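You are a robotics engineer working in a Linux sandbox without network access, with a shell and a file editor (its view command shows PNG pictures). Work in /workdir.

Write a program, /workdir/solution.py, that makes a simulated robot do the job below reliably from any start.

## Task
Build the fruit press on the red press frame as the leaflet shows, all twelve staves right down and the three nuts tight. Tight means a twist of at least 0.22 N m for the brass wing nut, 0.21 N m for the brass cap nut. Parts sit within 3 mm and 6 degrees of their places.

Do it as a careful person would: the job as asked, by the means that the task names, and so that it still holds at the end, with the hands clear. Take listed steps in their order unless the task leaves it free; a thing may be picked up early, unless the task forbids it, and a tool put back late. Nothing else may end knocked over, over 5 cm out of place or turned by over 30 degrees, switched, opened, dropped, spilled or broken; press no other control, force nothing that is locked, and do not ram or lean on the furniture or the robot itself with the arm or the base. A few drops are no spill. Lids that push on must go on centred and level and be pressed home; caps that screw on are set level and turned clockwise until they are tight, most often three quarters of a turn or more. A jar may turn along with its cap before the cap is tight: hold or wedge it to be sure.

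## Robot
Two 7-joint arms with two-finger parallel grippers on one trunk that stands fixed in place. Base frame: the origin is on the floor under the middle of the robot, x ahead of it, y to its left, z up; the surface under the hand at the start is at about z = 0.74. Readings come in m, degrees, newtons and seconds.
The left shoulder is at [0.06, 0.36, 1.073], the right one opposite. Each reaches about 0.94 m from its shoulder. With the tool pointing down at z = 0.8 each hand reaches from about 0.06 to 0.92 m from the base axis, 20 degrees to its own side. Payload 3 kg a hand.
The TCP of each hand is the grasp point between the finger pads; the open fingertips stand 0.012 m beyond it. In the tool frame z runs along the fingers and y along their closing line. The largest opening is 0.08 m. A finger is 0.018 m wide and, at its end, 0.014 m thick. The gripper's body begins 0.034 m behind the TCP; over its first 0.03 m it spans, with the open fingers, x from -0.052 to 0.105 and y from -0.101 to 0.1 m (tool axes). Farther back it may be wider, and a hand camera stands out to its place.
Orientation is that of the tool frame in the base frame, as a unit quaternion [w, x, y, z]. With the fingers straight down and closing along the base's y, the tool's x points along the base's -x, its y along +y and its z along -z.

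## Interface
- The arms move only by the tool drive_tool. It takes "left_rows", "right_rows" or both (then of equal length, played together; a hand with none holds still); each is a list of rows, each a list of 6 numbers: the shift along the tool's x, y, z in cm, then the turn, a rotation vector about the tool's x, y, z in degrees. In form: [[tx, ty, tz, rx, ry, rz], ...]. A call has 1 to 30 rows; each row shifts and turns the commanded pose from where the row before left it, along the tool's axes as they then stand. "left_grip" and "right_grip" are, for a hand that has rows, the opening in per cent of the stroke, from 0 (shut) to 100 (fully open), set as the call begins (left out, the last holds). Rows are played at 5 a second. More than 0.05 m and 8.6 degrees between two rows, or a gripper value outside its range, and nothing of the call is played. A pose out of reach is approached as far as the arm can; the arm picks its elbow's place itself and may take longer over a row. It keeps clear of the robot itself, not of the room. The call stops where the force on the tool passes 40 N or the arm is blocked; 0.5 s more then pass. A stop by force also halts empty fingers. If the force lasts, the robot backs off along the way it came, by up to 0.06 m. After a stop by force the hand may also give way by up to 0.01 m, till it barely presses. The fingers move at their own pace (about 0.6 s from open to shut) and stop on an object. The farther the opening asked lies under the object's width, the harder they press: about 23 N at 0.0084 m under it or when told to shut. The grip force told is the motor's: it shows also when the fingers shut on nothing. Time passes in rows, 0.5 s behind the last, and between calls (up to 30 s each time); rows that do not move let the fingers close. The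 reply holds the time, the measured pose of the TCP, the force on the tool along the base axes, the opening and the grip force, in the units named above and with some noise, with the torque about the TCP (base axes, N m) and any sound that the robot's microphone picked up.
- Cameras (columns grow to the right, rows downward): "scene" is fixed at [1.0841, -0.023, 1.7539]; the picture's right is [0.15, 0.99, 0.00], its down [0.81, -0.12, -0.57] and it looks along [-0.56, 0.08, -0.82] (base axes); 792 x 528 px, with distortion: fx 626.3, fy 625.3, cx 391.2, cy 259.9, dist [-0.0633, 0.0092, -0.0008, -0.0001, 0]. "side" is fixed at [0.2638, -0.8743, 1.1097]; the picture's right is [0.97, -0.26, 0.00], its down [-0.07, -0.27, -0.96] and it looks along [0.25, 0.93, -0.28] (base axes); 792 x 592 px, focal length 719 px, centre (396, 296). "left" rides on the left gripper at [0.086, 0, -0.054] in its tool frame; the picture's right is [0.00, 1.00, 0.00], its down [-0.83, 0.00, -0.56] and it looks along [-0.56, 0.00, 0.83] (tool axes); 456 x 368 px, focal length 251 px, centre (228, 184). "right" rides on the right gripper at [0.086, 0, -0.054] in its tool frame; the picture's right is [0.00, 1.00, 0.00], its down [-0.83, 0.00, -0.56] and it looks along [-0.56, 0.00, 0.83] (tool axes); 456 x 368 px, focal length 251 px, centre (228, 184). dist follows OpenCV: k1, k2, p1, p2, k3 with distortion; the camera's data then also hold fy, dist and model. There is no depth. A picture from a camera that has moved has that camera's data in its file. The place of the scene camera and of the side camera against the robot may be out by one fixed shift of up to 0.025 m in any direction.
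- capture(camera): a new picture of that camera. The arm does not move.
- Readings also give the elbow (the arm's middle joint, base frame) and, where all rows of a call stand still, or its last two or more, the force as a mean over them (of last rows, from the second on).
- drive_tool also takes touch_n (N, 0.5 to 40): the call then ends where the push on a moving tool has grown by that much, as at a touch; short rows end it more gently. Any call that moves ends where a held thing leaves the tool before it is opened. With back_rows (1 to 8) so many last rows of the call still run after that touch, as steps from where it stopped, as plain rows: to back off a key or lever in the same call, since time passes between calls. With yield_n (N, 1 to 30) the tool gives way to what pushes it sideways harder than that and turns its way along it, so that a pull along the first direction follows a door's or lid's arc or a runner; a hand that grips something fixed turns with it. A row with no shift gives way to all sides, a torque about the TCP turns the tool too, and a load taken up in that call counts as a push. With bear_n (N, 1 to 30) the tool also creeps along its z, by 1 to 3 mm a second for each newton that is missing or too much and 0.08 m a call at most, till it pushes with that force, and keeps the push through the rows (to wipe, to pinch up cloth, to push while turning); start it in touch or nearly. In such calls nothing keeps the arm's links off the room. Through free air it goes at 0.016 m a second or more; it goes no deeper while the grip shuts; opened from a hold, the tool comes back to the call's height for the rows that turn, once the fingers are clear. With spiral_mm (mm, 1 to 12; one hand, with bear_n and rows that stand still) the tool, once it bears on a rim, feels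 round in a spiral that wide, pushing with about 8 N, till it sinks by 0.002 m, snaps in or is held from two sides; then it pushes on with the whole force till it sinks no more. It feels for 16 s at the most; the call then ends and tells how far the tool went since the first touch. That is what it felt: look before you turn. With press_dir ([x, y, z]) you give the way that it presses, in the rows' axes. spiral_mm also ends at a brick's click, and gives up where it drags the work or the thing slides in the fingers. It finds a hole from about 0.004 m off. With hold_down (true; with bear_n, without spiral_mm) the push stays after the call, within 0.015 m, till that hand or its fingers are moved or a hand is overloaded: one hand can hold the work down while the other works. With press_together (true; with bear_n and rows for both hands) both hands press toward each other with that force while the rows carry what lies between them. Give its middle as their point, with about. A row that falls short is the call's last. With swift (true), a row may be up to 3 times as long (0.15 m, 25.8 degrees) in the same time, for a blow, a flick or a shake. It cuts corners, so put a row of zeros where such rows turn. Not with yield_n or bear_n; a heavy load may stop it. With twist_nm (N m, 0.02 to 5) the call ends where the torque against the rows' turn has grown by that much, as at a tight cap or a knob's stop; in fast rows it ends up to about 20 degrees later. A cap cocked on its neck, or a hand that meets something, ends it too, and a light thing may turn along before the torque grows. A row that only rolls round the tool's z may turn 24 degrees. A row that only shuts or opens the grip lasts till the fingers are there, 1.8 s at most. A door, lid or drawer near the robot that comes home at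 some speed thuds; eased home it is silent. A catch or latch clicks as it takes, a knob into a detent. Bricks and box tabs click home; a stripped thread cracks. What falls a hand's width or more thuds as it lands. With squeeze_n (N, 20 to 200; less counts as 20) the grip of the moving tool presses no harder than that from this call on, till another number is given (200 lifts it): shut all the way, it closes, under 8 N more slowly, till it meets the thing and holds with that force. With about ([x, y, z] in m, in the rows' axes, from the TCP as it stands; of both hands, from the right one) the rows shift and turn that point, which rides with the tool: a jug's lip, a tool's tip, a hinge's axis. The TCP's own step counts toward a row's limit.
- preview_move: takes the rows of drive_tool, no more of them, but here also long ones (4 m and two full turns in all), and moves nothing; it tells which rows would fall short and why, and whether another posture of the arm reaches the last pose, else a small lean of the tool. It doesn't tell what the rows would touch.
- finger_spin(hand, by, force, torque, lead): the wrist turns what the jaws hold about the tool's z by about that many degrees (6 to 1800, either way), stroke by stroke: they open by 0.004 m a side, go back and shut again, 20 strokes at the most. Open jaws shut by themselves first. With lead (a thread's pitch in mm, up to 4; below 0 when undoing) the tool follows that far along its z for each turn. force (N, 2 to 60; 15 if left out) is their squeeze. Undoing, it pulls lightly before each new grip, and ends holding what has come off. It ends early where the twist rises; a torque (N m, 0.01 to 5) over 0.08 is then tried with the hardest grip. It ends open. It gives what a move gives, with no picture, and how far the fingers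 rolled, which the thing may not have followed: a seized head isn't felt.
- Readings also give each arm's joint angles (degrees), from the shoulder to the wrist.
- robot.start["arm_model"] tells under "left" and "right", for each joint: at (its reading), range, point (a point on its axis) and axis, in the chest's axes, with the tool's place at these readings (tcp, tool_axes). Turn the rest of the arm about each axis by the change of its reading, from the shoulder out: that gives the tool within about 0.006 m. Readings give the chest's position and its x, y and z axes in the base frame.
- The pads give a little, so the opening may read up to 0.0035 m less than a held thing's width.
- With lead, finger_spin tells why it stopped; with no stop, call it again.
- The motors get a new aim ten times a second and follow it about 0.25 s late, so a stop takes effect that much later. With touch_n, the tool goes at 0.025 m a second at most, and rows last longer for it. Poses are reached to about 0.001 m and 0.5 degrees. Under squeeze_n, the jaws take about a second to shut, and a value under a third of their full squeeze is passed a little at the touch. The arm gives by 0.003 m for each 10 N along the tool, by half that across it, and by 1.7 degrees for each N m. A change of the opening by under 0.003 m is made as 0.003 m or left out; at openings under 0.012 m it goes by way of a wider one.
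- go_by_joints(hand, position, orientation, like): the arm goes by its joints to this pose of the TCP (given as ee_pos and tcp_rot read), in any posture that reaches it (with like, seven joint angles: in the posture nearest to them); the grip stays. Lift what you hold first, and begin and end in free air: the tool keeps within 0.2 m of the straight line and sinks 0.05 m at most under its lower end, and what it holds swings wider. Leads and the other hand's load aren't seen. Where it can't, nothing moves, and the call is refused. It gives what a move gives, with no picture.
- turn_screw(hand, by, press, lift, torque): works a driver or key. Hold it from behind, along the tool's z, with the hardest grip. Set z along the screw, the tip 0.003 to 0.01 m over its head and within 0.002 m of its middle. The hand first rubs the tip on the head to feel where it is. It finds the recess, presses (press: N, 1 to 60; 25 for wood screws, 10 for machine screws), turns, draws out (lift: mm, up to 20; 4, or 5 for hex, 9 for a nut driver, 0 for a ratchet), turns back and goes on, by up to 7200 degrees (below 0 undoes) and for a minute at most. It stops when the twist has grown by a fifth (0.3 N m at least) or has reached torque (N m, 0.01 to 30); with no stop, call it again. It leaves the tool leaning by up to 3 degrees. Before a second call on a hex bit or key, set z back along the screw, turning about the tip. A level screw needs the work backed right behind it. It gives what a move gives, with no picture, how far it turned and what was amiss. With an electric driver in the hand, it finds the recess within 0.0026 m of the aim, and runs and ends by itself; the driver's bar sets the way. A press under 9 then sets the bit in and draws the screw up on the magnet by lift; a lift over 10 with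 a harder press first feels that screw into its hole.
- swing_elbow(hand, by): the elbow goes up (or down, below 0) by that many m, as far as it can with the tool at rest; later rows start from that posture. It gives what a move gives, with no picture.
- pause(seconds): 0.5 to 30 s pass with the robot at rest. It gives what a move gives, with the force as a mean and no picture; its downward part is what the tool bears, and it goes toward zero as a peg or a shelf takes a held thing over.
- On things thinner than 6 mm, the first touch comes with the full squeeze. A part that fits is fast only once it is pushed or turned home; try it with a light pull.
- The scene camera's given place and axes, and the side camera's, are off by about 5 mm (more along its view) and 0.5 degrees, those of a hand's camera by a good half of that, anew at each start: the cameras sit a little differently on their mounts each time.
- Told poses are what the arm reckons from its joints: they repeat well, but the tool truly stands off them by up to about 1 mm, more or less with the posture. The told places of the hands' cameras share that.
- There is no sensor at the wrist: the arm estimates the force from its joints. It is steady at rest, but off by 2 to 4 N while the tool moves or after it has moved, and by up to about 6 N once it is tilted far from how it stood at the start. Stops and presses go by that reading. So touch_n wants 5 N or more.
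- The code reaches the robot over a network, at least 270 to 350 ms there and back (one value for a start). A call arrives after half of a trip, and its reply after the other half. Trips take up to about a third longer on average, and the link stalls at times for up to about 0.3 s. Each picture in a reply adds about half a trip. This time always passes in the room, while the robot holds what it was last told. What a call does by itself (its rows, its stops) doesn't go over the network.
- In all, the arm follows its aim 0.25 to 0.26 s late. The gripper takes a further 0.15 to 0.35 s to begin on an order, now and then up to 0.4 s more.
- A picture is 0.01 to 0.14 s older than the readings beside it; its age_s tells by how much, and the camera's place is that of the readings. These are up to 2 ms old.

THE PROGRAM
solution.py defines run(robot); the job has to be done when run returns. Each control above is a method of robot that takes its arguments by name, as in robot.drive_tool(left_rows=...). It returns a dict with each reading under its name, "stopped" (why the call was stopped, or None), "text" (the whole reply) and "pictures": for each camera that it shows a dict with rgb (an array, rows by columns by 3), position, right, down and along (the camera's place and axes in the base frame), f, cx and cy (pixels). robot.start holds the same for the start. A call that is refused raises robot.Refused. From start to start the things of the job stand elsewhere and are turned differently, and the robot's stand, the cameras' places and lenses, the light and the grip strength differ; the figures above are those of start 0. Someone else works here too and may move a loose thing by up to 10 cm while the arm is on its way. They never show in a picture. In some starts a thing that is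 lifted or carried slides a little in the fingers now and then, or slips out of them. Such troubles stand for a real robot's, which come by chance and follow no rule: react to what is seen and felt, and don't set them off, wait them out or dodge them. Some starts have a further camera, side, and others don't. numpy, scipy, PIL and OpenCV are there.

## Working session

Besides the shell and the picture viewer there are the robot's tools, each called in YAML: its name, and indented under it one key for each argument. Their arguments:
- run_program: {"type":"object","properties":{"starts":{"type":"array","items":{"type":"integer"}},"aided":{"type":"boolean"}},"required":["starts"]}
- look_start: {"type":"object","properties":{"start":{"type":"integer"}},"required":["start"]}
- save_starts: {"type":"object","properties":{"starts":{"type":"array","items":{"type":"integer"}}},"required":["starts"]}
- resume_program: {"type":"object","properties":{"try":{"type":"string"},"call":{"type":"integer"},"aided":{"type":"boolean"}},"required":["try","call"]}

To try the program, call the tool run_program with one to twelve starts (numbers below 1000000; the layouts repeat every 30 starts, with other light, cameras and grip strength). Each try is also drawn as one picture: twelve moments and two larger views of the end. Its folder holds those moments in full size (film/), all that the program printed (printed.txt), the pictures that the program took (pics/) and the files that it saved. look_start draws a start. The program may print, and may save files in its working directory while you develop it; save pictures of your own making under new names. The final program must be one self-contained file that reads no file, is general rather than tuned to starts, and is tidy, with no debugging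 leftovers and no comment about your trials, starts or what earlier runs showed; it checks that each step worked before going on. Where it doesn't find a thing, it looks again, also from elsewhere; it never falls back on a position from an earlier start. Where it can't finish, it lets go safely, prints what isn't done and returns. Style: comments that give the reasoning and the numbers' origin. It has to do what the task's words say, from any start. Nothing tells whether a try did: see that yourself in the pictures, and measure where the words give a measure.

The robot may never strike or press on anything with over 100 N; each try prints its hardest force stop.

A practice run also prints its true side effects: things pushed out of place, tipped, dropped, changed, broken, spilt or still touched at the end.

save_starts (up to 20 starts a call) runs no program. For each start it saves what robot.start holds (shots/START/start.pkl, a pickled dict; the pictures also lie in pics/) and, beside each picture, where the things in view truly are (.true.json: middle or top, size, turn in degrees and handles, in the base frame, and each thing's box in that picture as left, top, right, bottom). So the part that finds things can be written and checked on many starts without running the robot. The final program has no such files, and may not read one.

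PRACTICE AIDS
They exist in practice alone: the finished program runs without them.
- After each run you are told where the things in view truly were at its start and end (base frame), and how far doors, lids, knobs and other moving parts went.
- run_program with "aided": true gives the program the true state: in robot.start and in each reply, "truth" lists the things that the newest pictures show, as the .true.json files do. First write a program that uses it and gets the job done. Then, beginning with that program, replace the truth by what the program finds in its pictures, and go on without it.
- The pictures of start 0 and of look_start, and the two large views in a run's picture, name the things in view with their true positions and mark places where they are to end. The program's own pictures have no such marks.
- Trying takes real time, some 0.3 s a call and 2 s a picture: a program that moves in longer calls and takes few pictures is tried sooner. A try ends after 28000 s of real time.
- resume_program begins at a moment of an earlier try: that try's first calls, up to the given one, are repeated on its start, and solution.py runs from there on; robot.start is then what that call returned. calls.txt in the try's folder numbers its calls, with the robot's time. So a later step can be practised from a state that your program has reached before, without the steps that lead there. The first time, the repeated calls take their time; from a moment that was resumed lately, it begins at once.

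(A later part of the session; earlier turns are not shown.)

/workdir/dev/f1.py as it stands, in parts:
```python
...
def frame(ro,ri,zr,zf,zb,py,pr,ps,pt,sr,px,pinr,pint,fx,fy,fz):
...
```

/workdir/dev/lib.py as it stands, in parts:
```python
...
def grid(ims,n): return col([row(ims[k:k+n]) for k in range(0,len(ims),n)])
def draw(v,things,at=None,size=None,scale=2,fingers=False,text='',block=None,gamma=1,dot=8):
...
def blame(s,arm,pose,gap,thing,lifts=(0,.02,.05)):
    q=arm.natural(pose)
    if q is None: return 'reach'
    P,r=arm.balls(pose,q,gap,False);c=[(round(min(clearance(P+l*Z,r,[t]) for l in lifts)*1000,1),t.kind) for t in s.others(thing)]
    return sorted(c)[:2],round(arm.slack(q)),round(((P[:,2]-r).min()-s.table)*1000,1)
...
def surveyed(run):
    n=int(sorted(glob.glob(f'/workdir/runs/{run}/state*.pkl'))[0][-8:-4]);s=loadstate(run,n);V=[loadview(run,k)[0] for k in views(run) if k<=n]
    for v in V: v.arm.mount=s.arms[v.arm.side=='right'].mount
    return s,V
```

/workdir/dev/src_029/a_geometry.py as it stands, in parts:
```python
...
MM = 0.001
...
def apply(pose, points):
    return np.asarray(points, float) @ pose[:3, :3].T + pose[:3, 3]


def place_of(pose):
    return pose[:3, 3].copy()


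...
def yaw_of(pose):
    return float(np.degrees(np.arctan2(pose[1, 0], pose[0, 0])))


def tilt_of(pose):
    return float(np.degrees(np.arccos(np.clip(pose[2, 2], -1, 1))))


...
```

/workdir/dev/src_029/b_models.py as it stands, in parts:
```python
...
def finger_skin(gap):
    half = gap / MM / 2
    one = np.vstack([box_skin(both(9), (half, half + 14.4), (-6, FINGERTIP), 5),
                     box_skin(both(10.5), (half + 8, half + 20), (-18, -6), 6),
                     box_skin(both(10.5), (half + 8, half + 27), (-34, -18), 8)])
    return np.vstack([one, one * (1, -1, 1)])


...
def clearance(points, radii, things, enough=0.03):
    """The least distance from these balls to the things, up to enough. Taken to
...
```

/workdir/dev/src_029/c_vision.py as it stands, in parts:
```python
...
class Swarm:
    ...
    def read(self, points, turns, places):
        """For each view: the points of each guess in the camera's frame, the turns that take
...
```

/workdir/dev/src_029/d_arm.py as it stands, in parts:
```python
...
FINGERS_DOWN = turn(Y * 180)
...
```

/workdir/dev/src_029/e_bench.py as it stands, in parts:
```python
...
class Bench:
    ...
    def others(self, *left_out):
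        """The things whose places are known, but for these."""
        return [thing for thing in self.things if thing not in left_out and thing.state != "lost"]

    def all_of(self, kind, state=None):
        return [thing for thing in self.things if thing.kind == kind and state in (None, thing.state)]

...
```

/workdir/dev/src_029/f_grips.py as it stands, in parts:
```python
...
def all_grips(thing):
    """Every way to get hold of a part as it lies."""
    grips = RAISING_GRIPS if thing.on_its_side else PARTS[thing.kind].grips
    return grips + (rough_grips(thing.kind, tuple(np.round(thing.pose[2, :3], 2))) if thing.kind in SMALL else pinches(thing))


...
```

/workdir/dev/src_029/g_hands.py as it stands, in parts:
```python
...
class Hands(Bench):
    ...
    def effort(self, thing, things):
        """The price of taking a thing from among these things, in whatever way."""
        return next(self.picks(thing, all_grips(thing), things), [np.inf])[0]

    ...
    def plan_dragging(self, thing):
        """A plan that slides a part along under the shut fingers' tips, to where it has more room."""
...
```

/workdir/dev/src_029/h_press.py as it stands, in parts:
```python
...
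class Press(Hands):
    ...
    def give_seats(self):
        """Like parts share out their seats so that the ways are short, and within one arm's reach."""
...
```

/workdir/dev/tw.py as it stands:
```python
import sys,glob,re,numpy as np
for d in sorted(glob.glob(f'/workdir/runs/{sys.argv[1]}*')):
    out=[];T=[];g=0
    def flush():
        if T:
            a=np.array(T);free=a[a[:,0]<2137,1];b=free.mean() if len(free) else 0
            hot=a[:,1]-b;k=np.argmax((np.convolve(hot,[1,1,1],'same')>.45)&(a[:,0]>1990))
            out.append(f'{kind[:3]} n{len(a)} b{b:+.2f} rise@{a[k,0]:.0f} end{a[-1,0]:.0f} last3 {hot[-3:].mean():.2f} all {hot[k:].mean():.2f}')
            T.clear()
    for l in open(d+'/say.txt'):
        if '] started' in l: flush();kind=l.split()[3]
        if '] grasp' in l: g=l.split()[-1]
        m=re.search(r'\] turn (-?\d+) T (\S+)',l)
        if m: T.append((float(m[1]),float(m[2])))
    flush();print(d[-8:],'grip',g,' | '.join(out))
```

View /workdir/v/s.png

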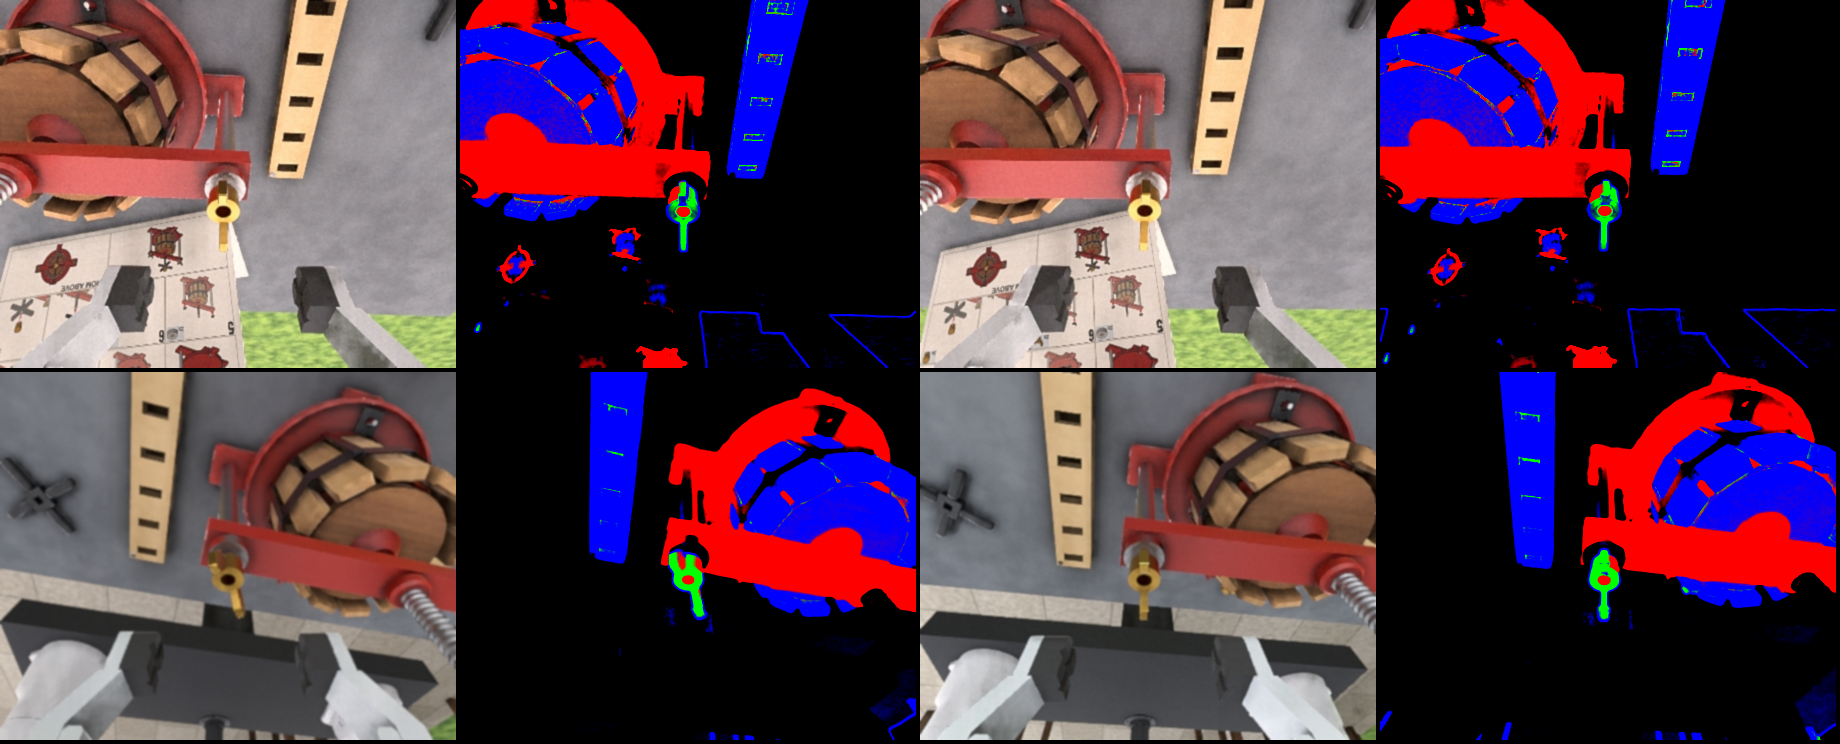

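```bash
cd /workdir; export OMP_NUM_THREADS=1; cat > dev/t24.py <<'E'
exec(open('/workdir/dev/lib.py').read())
s,V=surveyed('029_start44')
print([(t.kind,((t.pose[:3,3]-place_of(s.frame.pose))*1000).round(),round(yaw_of(t.pose))) for t in s.things if t.kind not in('stave',)])
c=s.all_of('collar')[1]
ims=[draw(v,s.things,scale=1.3,dot=4) for v in V[1:5]+V[7:9]]
cv2.imwrite('/workdir/v/s.png',grid(ims,3))
s.give_seats()
t0=time.time();print('effort',s.effort(c,s.others(c)),time.time()-t0)
G=all_grips(c);print(len(G))
from collections import Counter
out=[]
for g in G:
    tool=c.pose@g.pose
    for a in s.arms:
        skin=apply(tool,np.vstack([a.skin,finger_skin(round(g.opening,3))]))
        cl=min((clearance(skin,0,[t]),t.kind) for t in s.others(c))
        if cl[0]>-0.002 and skin[:,2].min()>s.table-MM: out.append((round(180-tilt_of(tool)),round(yaw_of(tool@FINGERS_DOWN)),a.side,round(cl[0]*1000,1),cl[1],str(blame(s,a,tool,g.opening,c))))
seen=set()
for o in out:
    if o[:3] not in seen: seen.add(o[:3]);print(o)
print(s.plan_dragging(c))
E
python dev/t24.py 2>&1 | cut -c1-420 | head -70
```

```text
[('pedestal', array([-539.,  459.,  333.]), 0), ('pedestal', array([-539., -261.,  333.]), 0), ('frame', array([0., 0., 0.]), 0), ('rack', array([-26., 215.,   1.]), 0), ('rack', array([ -24., -215.,   -1.]), 0), ('leaflet', array([166.,  23.,   2.]), 3), ('head', array([ -80., -331.,    0.]), 3), ('cage', array([ 97., 438.,   1.]), -16), ('handle', array([-138.,  449.,    0.]), 15), ('cap nut', array([-180., -455., 
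effort inf 3.050601005554199
1640
(0, 0, 'left', -0.7, 'frame', "([(-20.7, 'frame'), (23.5, 'rack')], 27, np.float64(0.8))")
(0, 0, 'right', -0.7, 'frame', "([(-25.3, 'frame'), (23.5, 'rack')], 41, np.float64(0.8))")
(0, 15, 'left', 2.5, 'frame', "([(-20.7, 'frame'), (23.0, 'rack')], 27, np.float64(0.8))")
(0, 15, 'right', 2.5, 'frame', "([(-25.3, 'frame'), (23.0, 'rack')], 41, np.float64(0.8))")
(0, 30, 'left', 3.0, 'frame', "([(-20.7, 'frame'), (11.5, 'leaflet')], 27, np.float64(0.8))")
(0, 30, 'right', 3.0, 'frame', "([(-24.1, 'frame'), (11.5, 'leaflet')], 41, np.float64(0.8))")
(0, 45, 'left', -1.3, 'leaflet', "([(-20.7, 'frame'), (-1.3, 'leaflet')], 28, np.float64(0.8))")
(0, 45, 'right', -1.3, 'leaflet', "([(-23.4, 'frame'), (-1.3, 'leaflet')], 41, np.float64(0.8))")
(0, 60, 'left', -1.5, 'leaflet', "([(-20.7, 'frame'), (-1.5, 'leaflet')], 28, np.float64(0.8))")
(0, 60, 'right', -1.5, 'leaflet', "([(-23.1, 'frame'), (-1.5, 'leaflet')], 41, np.float64(0.8))")
(0, -180, 'left', -0.9, 'leaflet', "([(-21.2, 'frame'), (-1.4, 'leaflet')], 28, np.float64(0.8))")
(0, -180, 'right', -0.9, 'leaflet', "([(-22.1, 'frame'), (-1.4, 'leaflet')], 41, np.float64(0.8))")
(0, -165, 'left', -1.5, 'leaflet', "([(-21.1, 'frame'), (-1.5, 'leaflet')], 28, np.float64(0.8))")
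(0, -165, 'right', -1.5, 'leaflet', "([(-21.9, 'frame'), (-1.5, 'leaflet')], 41, np.float64(0.8))")
(0, -150, 'left', -1.2, 'leaflet', "([(-21.2, 'frame'), (-1.2, 'leaflet')], 28, np.float64(0.8))")
(0, -150, 'right', -1.2, 'leaflet', "([(-26.9, 'frame'), (-1.2, 'leaflet')], 24, np.float64(0.8))")
(0, -135, 'left', -1.4, 'leaflet', "([(-21.1, 'frame'), (-1.4, 'leaflet')], 28, np.float64(0.8))")
(0, -135, 'right', -1.4, 'leaflet', "([(-26.6, 'frame'), (-1.4, 'leaflet')], 9, np.float64(0.8))")
(0, -120, 'left', -1.5, 'leaflet', "([(-21.1, 'frame'), (-1.5, 'leaflet')], 28, np.float64(0.8))")
(0, -120, 'right', -1.5, 'leaflet', 'reach')
(10, 0, 'left', -0.4, 'frame', "([(-0.4, 'frame'), (10.2, 'leaflet')], 6, np.float64(0.8))")
(10, 0, 'right', -0.4, 'frame', "([(-9.0, 'frame'), (13.4, 'leaflet')], 28, np.float64(0.8))")
(20, 0, 'left', -1.3, 'leaflet', 'reach')
(20, 0, 'right', -1.4, 'leaflet', 'reach')
(34, 0, 'left', -1.4, 'leaflet', 'reach')
(34, 0, 'right', -1.3, 'leaflet', 'reach')
(48, 0, 'left', -1.4, 'leaflet', 'reach')
(48, 0, 'right', -1.4, 'leaflet', 'reach')
(0, 10, 'left', -1.1, 'frame', "([(-20.7, 'frame'), (23.0, 'rack')], 27, np.float64(0.8))")
(0, 10, 'right', -1.1, 'frame', "([(-25.3, 'frame'), (23.0, 'rack')], 41, np.float64(0.8))")
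(10, 10, 'left', 4.3, 'frame', "([(4.3, 'frame'), (15.8, 'leaflet')], 10, np.float64(0.8))")
(10, 10, 'right', 4.3, 'frame', "([(-12.3, 'frame'), (7.3, 'leaflet')], 27, np.float64(0.8))")
(20, 10, 'left', -1.2, 'leaflet', 'reach')
(20, 10, 'right', -1.4, 'leaflet', 'reach')
(34, 10, 'left', -1.4, 'leaflet', 'reach')
(34, 10, 'right', -1.5, 'leaflet', 'reach')
(48, 10, 'left', -1.5, 'leaflet', 'reach')
(48, 10, 'right', -1.5, 'leaflet', 'reach')
(0, 20, 'left', 2.9, 'frame', "([(-20.7, 'frame'), (23.0, 'rack')], 27, np.float64(0.8))")
(0, 20, 'right', 2.9, 'frame', "([(-24.9, 'frame'), (23.0, 'rack')], 41, np.float64(0.8))")
(10, 20, 'left', 8.2, 'frame', "([(2.0, 'frame'), (14.8, 'leaflet')], 14, np.float64(0.8))")
(10, 20, 'right', 3.9, 'leaflet', "([(-16.2, 'frame'), (3.9, 'leaflet')], 26, np.float64(0.8))")
(20, 20, 'left', 5.6, 'leaflet', 'reach')
(20, 20, 'right', -1.3, 'leaflet', 'reach')
(34, 20, 'left', -1.5, 'leaflet', 'reach')
(34, 20, 'right', -1.5, 'leaflet', 'reach')
(48, 20, 'left', -1.5, 'leaflet', 'reach')
(48, 20, 'right', -1.5, 'leaflet', 'reach')
(10, 30, 'left', 5.9, 'leaflet', "([(-2.1, 'frame'), (5.9, 'leaflet')], 17, np.float64(0.8))")
(10, 30, 'right', 3.2, 'leaflet', "([(-20.8, 'frame'), (3.2, 'leaflet')], 26, np.float64(0.8))")
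(20, 30, 'left', -1.2, 'leaflet', 'reach')
(20, 30, 'right', -1.5, 'leaflet', 'reach')
(34, 30, 'left', -1.5, 'leaflet', 'reach')
(34, 30, 'right', -1.5, 'leaflet', 'reach')
(48, 30, 'left', -1.4, 'leaflet', 'reach')
(48, 30, 'right', -1.4, 'leaflet', 'reach')
(0, 40, 'left', 0.3, 'leaflet', "([(-20.7, 'frame'), (0.3, 'leaflet')], 28, np.float64(0.8))")
(0, 40, 'right', 0.3, 'leaflet', "([(-23.4, 'frame'), (0.3, 'leaflet')], 41, np.float64(0.8))")
(10, 40, 'left', -1.4, 'leaflet', "([(-7.1, 'frame'), (-1.4, 'leaflet')], 21, np.float64(0.8))")
(10, 40, 'right', -1.4, 'leaflet', "([(-25.8, 'frame'), (-1.4, 'leaflet')], 27, np.float64(0.8))")
(20, 40, 'left', -1.3, 'leaflet', "([(-1.3, 'leaflet'), (10.7, 'frame')], 10, np.float64(0.8))")
(20, 40, 'right', -1.4, 'leaflet', 'reach')
(34, 40, 'left', -1.4, 'leaflet', 'reach')
(34, 40, 'right', -1.5, 'leaflet', 'reach')
(48, 40, 'left', -1.5, 'leaflet', 'reach')
(48, 40, 'right', -1.5, 'leaflet', 'reach')
(0, 50, 'left', -1.4, 'leaflet', "([(-20.7, 'frame'), (-1.4, 'leaflet')], 28, np.float64(0.8))")
```

View /workdir/v/s.png

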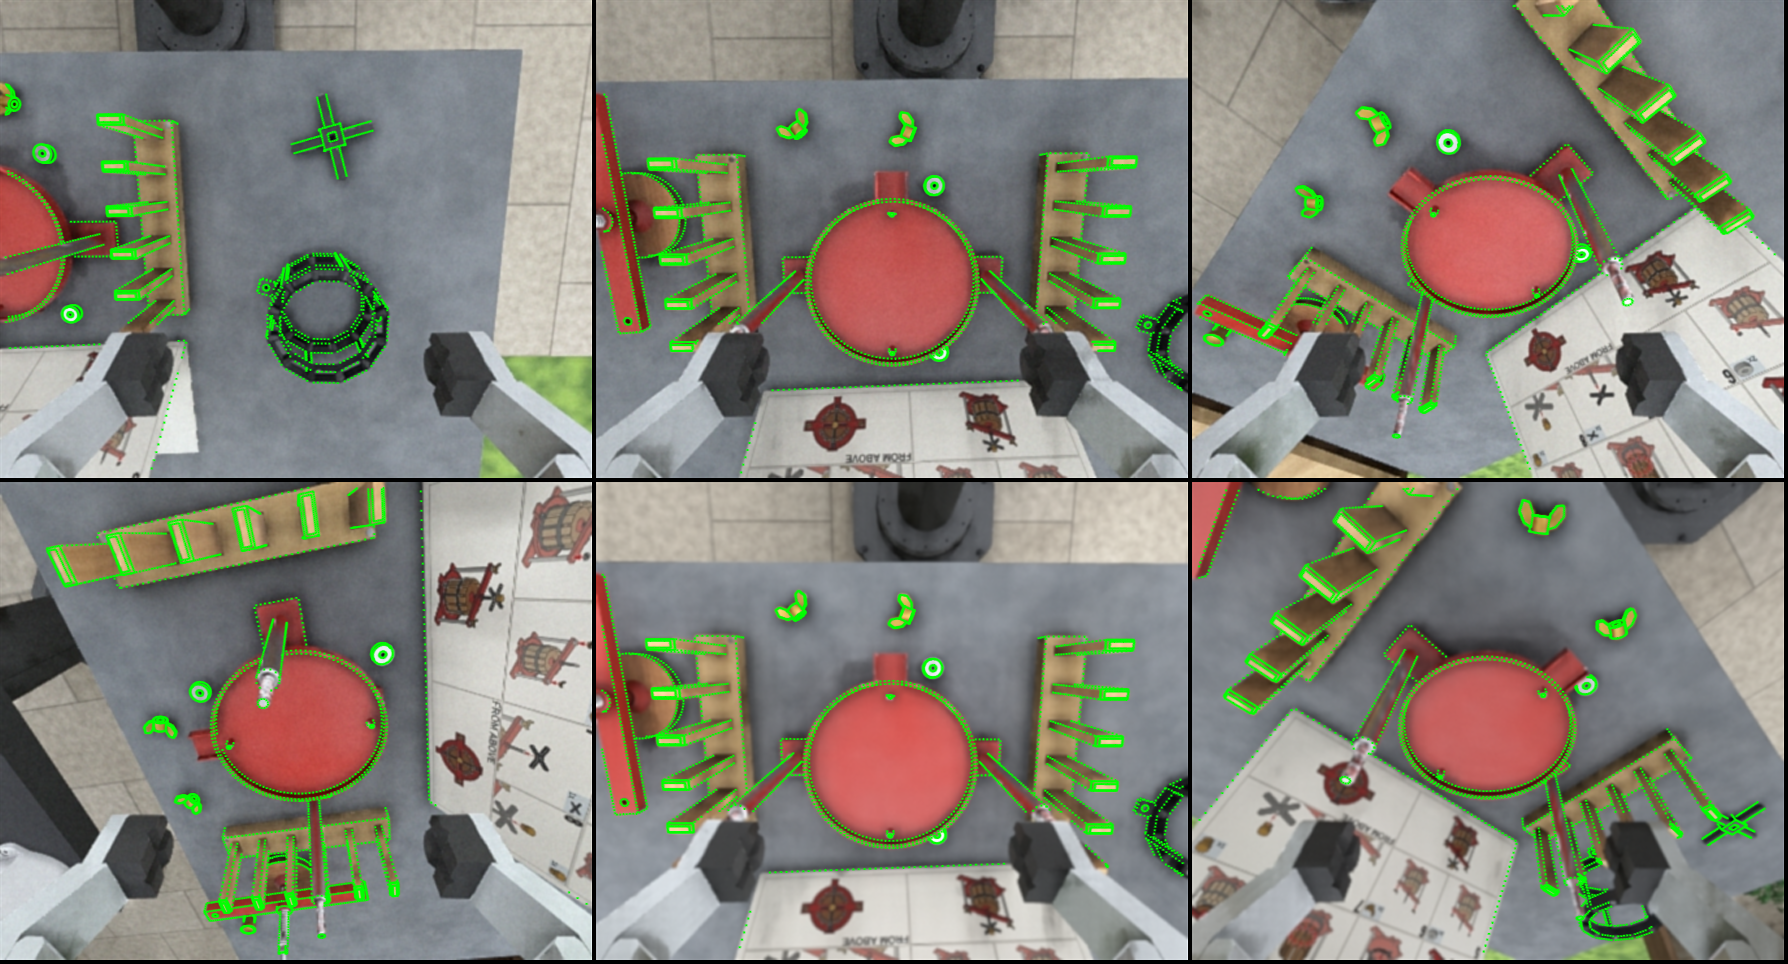

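```bash
cd /workdir; for d in runs/026* runs/029*; do awk -v d=$(basename $d) '/\] pick/{p=$0; r=/rough True/} /\] grasp/&&r{g=$0; sub(/.*\] gap/,"gap",g); sub(/\[.*\]/,"",g); sub(/^\[[^]]*\] pick /,"",p); gsub(/rough True |slant False /,"",p); printf "%s %s %s\n", d,p,g; r=0}' $d/say.txt; done | cut -c5-150 | sort -k2,2 -s | awk '{$1=substr($1,6); print}'
```

```text
42 cap nut right 0.78/0.89 lean 48 yaw 2 -> 0 tilt 0 -> 22 gap 0.0267 of 0.0264 37.3
47 cap nut right 1.10/1.17 lean 10 yaw -34 -> -0 tilt 78 -> 22 gap 0.0278 of 0.0288 38.0
48 cap nut right 0.81/0.91 lean 34 yaw 5 -> 0 tilt 0 -> 22 gap 0.0266 of 0.0264 42.8
48 cap nut right 1.48/1.81 lean 34 yaw -26 -> 45 tilt 93 -> 91 gap 0.0326 of 0.0337 42.8
48 cap nut right 1.04/1.11 lean 20 yaw 110 -> -0 tilt 90 -> 22 gap 0.0278 of 0.0278 42.6
48 cap nut right 1.05/1.13 lean 10 yaw -29 -> 0 tilt 76 -> 22 gap 0.0278 of 0.0288 43.5
48 cap nut right 1.65/2.07 lean 20 yaw 1 -> -135 tilt 180 -> 106 gap 0.0204 of 0.0220 43.1
48 cap nut right 1.05/1.21 lean 34 yaw 48 -> 135 tilt 77 -> 21 gap 0.0259 of 0.0268 42.2
32 collar right 0.91/1.06 lean 10 yaw 30 -> -0 tilt 0 -> 10 gap 0.0211 of 0.0240 39.2
32 collar left 2.92/3.05 lean 34 yaw 80 -> -0 tilt 0 -> 22 gap 0.0211 of 0.0240 39.6
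38 collar left 1.56/1.80 slant True lean 34 yaw -160 -> 0 tilt 0 -> 22 gap 0.0213 of 0.0240 27.1
39 collar left 1.12/1.26 lean 20 yaw -80 -> -45 tilt 0 -> 20 gap 0.0228 of 0.0240 29.9
45 collar right 1.69/1.91 slant True lean 48 yaw 150 -> -45 tilt 0 -> 22 gap 0.0221 of 0.0240 37.1
45 collar right 1.85/1.94 lean 0 yaw -2 -> 45 tilt 0 -> 0 gap 0.0211 of 0.0240 36.8
52 collar right 0.63/0.72 lean 20 yaw -10 -> 45 tilt 0 -> 20 gap 0.0 of 0.0240 26.9
57 collar left 0.62/0.73 lean 10 yaw -60 -> -45 tilt 0 -> 10 gap 0.0228 of 0.0240 39.4
57 collar left 1.32/1.50 slant True lean 48 yaw 160 -> 0 tilt 0 -> 22 gap 0.0212 of 0.0240 40.2
30 collar right 1.02/1.13 lean 20 yaw 130 -> 45 tilt 0 -> 20 gap 0.0231 of 0.0240 27.5
36 collar right 0.89/0.98 slant True lean 20 yaw -10 -> 45 tilt 0 -> 20 gap 0.023 of 0.0240 22.7
37 collar left 0.66/0.79 lean 20 yaw 10 -> -45 tilt 0 -> 20 gap 0.0214 of 0.0240 44.3
42 collar right 0.71/0.81 lean 20 yaw 140 -> 45 tilt 0 -> 20 gap 0.0228 of 0.0240 36.3
44 collar left 0.89/1.00 lean 20 yaw -50 -> -45 tilt 0 -> 20 gap 0.0222 of 0.0240 38.1
46 collar right 0.66/0.76 lean 10 yaw 10 -> 45 tilt 0 -> 10 gap 0.0228 of 0.0240 29.1
47 collar right 2.42/2.61 lean 48 yaw 130 -> -0 tilt 0 -> 22 gap 0.0227 of 0.0240 38.0
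47 collar right 0.84/0.94 lean 20 yaw -11 -> 45 tilt 3 -> 21 gap 0.0211 of 0.0239 38.3
48 collar right 2.08/2.20 lean 34 yaw -60 -> 0 tilt 0 -> 22 gap 0.0207 of 0.0240 43.4
48 collar left 0.64/0.77 lean 10 yaw -50 -> -45 tilt 0 -> 10 gap 0.0226 of 0.0240 43.3
49 collar right 0.60/0.73 lean 10 yaw 140 -> 45 tilt 0 -> 10 gap 0.0214 of 0.0240 25.1
31 wing nut right 1.17/1.22 lean 0 yaw -115 -> 45 tilt 0 -> 0 gap 0.0151 of 0.0169 27.9
32 wing nut left 1.17/1.35 lean 0 yaw -69 -> -45 tilt 90 -> 90 gap 0.0102 of 0.0109 38.9
38 wing nut left 1.12/1.44 lean 0 yaw -92 -> -135 tilt 90 -> 90 gap 0.01 of 0.0109 26.6
38 wing nut right 1.61/1.86 lean 10 yaw 44 -> 45 tilt 90 -> 90 gap 0.0124 of 0.0131 26.8
39 wing nut right 1.93/2.32 lean 0 yaw -51 -> -90 tilt 90 -> 90 gap 0.0099 of 0.0163 29.9
39 wing nut left 1.50/1.68 lean 48 yaw -156 -> -45 tilt 0 -> 22 gap 0.0403 of 0.0417 29.4
45 wing nut left 1.66/2.04 lean 10 yaw -122 -> 45 tilt 90 -> 90 gap 0.012 of 0.0131 37.5
45 wing nut left 1.73/1.88 lean 34 yaw 162 -> -45 tilt 0 -> 22 gap 0.0403 of 0.0417 37.0
52 wing nut left 1.17/1.49 lean 0 yaw -46 -> -135 tilt 90 -> 90 gap 0.0 of 0.0109 22.6
52 wing nut right 1.27/1.56 lean 48 yaw 130 -> 135 tilt 90 -> 22 gap 0.0386 of 0.0410 33.4
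52 wing nut left 1.79/2.15 lean 10 yaw -124 -> 45 tilt 90 -> 90 gap 0.012 of 0.0131 34.3
57 wing nut left 1.11/1.41 lean 0 yaw -99 -> -135 tilt 90 -> 90 gap 0.0 of 0.0109 28.9
57 wing nut right 1.75/2.07 lean 0 yaw -34 -> 45 tilt 90 -> 90 gap 0.01 of 0.0163 40.2
57 wing nut left 2.01/2.52 lean 34 yaw -160 -> -90 tilt 90 -> 90 gap 0.0404 of 0.0416 40.2
30 wing nut right 1.27/1.58 lean 0 yaw 93 -> 135 tilt 90 -> 90 gap 0.0 of 0.0109 19.4
30 wing nut right 1.15/1.55 lean 0 yaw 38 -> 135 tilt 90 -> 90 gap 0.0 of 0.0109 13.4
30 wing nut right 4.64/4.90 slant True lean 48 yaw -119 -> 45 tilt 90 -> 90 [-20. 0. 3.] gap 0.0099 of 0.0236 26.8
33 wing nut right 1.37/1.58 lean 0 yaw 28 -> 45 tilt 90 -> 90 gap 0.0349 of 0.0361 32.1
35 wing nut left 1.62/1.88 lean 10 yaw -43 -> -45 tilt 90 -> 90 gap 0.0123 of 0.0131 24.0
35 wing nut left 1.29/1.61 lean 0 yaw 4 -> -0 tilt 90 -> 90 gap 0.0351 of 0.0361 23.9
36 wing nut left 1.55/1.93 lean 10 yaw -47 -> 45 tilt 90 -> 92 gap 0.0403 of 0.0410 22.8
36 wing nut left 1.50/1.86 lean 0 yaw -144 -> -135 tilt 120 -> 90 gap 0.0409 of 0.0417 22.8
36 wing nut left 1.48/1.82 lean 0 yaw -3 -> -135 tilt 120 -> 91 gap 0.0409 of 0.0417 23.2
36 wing nut left 1.00/1.19 lean 48 yaw -160 -> -45 tilt 0 -> 22 gap 0.0409 of 0.0416 23.6
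37 wing nut left 2.15/2.53 slant True lean 34 yaw -124 -> 45 tilt 90 -> 90 gap 0.0122 of 0.0131 44.0
41 wing nut left 1.62/1.87 lean 10 yaw -39 -> -45 tilt 90 -> 90 gap 0.0125 of 0.0131 21.5
42 wing nut right 1.48/1.90 lean 0 yaw -176 -> 135 tilt 90 -> 90 gap 0.0405 of 0.0416 37.3
42 wing nut left 1.51/1.96 lean 10 yaw -90 -> -135 tilt 90 -> 90 gap 0.0407 of 0.0416 36.8
42 wing nut left 1.57/1.83 lean 10 yaw 42 -> -45 tilt 120 -> 91 gap 0.0405 of 0.0416 36.7
46 wing nut right 1.56/1.82 lean 10 yaw 39 -> 45 tilt 90 -> 90 gap 0.0124 of 0.0131 28.6
46 wing nut right 1.48/1.78 lean 0 yaw 125 -> 0 tilt 90 -> 90 gap 0.0408 of 0.0416 29.2
47 wing nut right 1.49/1.78 lean 10 yaw 34 -> -45 tilt 90 -> 90 gap 0.0125 of 0.0131 37.6
47 wing nut right 2.15/2.31 lean 48 yaw -162 -> 180 tilt 90 -> 22 gap 0.0387 of 0.0410 38.1
48 wing nut left 1.33/1.57 lean 0 yaw 13 -> -45 tilt 90 -> 90 gap 0.0 of 0.0109 33.6
49 wing nut right 1.91/2.18 lean 0 yaw -61 -> 45 tilt 90 -> 90 gap 0.0099 of 0.0163 25.2
```

```bash
cd /workdir; python dev/tw.py 029 2>&1 | cut -c1-200; grep -h "fell short\|fell_short" runs/029*/log.txt | head -5 | cut -c1-400; sed -n '/^541 /p' runs/029_start48/log.txt | cut -c1-600
```

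```text
_start30 grip 26.9 win n54 b+0.07 rise@2207 end2237 last3 0.49 all 0.38 | win n49 b+0.11 rise@2189 end2224 last3 0.57 all 0.37 | cap n59 b+0.09 rise@2165 end2308 last3 0.37 all 0.31
_start33 grip 32.3 win n49 b+0.08 rise@2189 end2225 last3 0.42 all 0.33 | win n47 b+0.13 rise@2177 end2212 last3 0.58 all 0.43 | cap n55 b+0.10 rise@2160 end2286 last3 0.32 all 0.31
_start35 grip 23.4 win n49 b+0.06 rise@2183 end2224 last3 0.47 all 0.33 | win n60 b+0.07 rise@2208 end2248 last3 0.55 all 0.35 | cap n155 b-0.07 rise@2171 end2883 last3 0.18 all 0.19
_start36 grip 23.6 win n48 b+0.03 rise@2195 end2218 last3 0.45 all 0.34 | win n51 b+0.21 rise@2129 end2236 last3 0.45 all 0.13 | cap n225 b+0.28 rise@2177 end3304 last3 0.12 all 0.15
_start37 grip 44.0 win n48 b-0.02 rise@2195 end2218 last3 0.47 all 0.37 | win n56 b-0.04 rise@2195 end2225 last3 0.50 all 0.36 | cap n58 b-0.01 rise@2159 end2303 last3 0.30 all 0.30
_start41 grip 22.5 win n53 b+0.02 rise@2225 end2248 last3 0.44 all 0.38 | win n56 b+0.06 rise@2226 end2243 last3 0.44 all 0.38 | cap n164 b+0.04 rise@2189 end2939 last3 0.16 all 0.18
_start42 grip 37.4 win n47 b-0.05 rise@2189 end2212 last3 0.47 all 0.39 | win n50 b+0.03 rise@2195 end2230 last3 0.49 all 0.33 | cap n39 b-0.08 rise@2165 end2189 last3 0.44 all 0.38
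_start44 grip 38.5 
_start46 grip 29.1 win n53 b-0.00 rise@2207 end2225 last3 0.50 all 0.43 | win n51 b+0.02 rise@2201 end2236 last3 0.55 all 0.36 | cap n43 b-0.02 rise@2171 end2213 last3 0.43 all 0.35
_start47 grip 37.8 win n48 b+0.00 rise@2189 end2218 last3 0.49 all 0.38 | win n49 b+0.00 rise@1997 end2224 last3 0.50 all 0.07 | cap n60 b-0.05 rise@2165 end2314 last3 0.31 all 0.30
_start48 grip 43.6 win n48 b-0.02 rise@2189 end2218 last3 0.48 all 0.38 | win n52 b-0.05 rise@2166 end2219 last3 0.43 all 0.20 | cap n39 b+0.23 rise@2165 end2188 last3 0.43 all 0.41
_start49 grip 25.0 win n50 b-0.10 rise@2201 end2231 last3 0.42 all 0.32
541 1314.9 drive_tool {'left_grip': 67.5, 'left_rows': 19} [0.1823, -0.1296, 1.025] gap 0.054 F [1.4, -0.9, 2.5] T [-0.21, 0.15, -0.08] None | []
```

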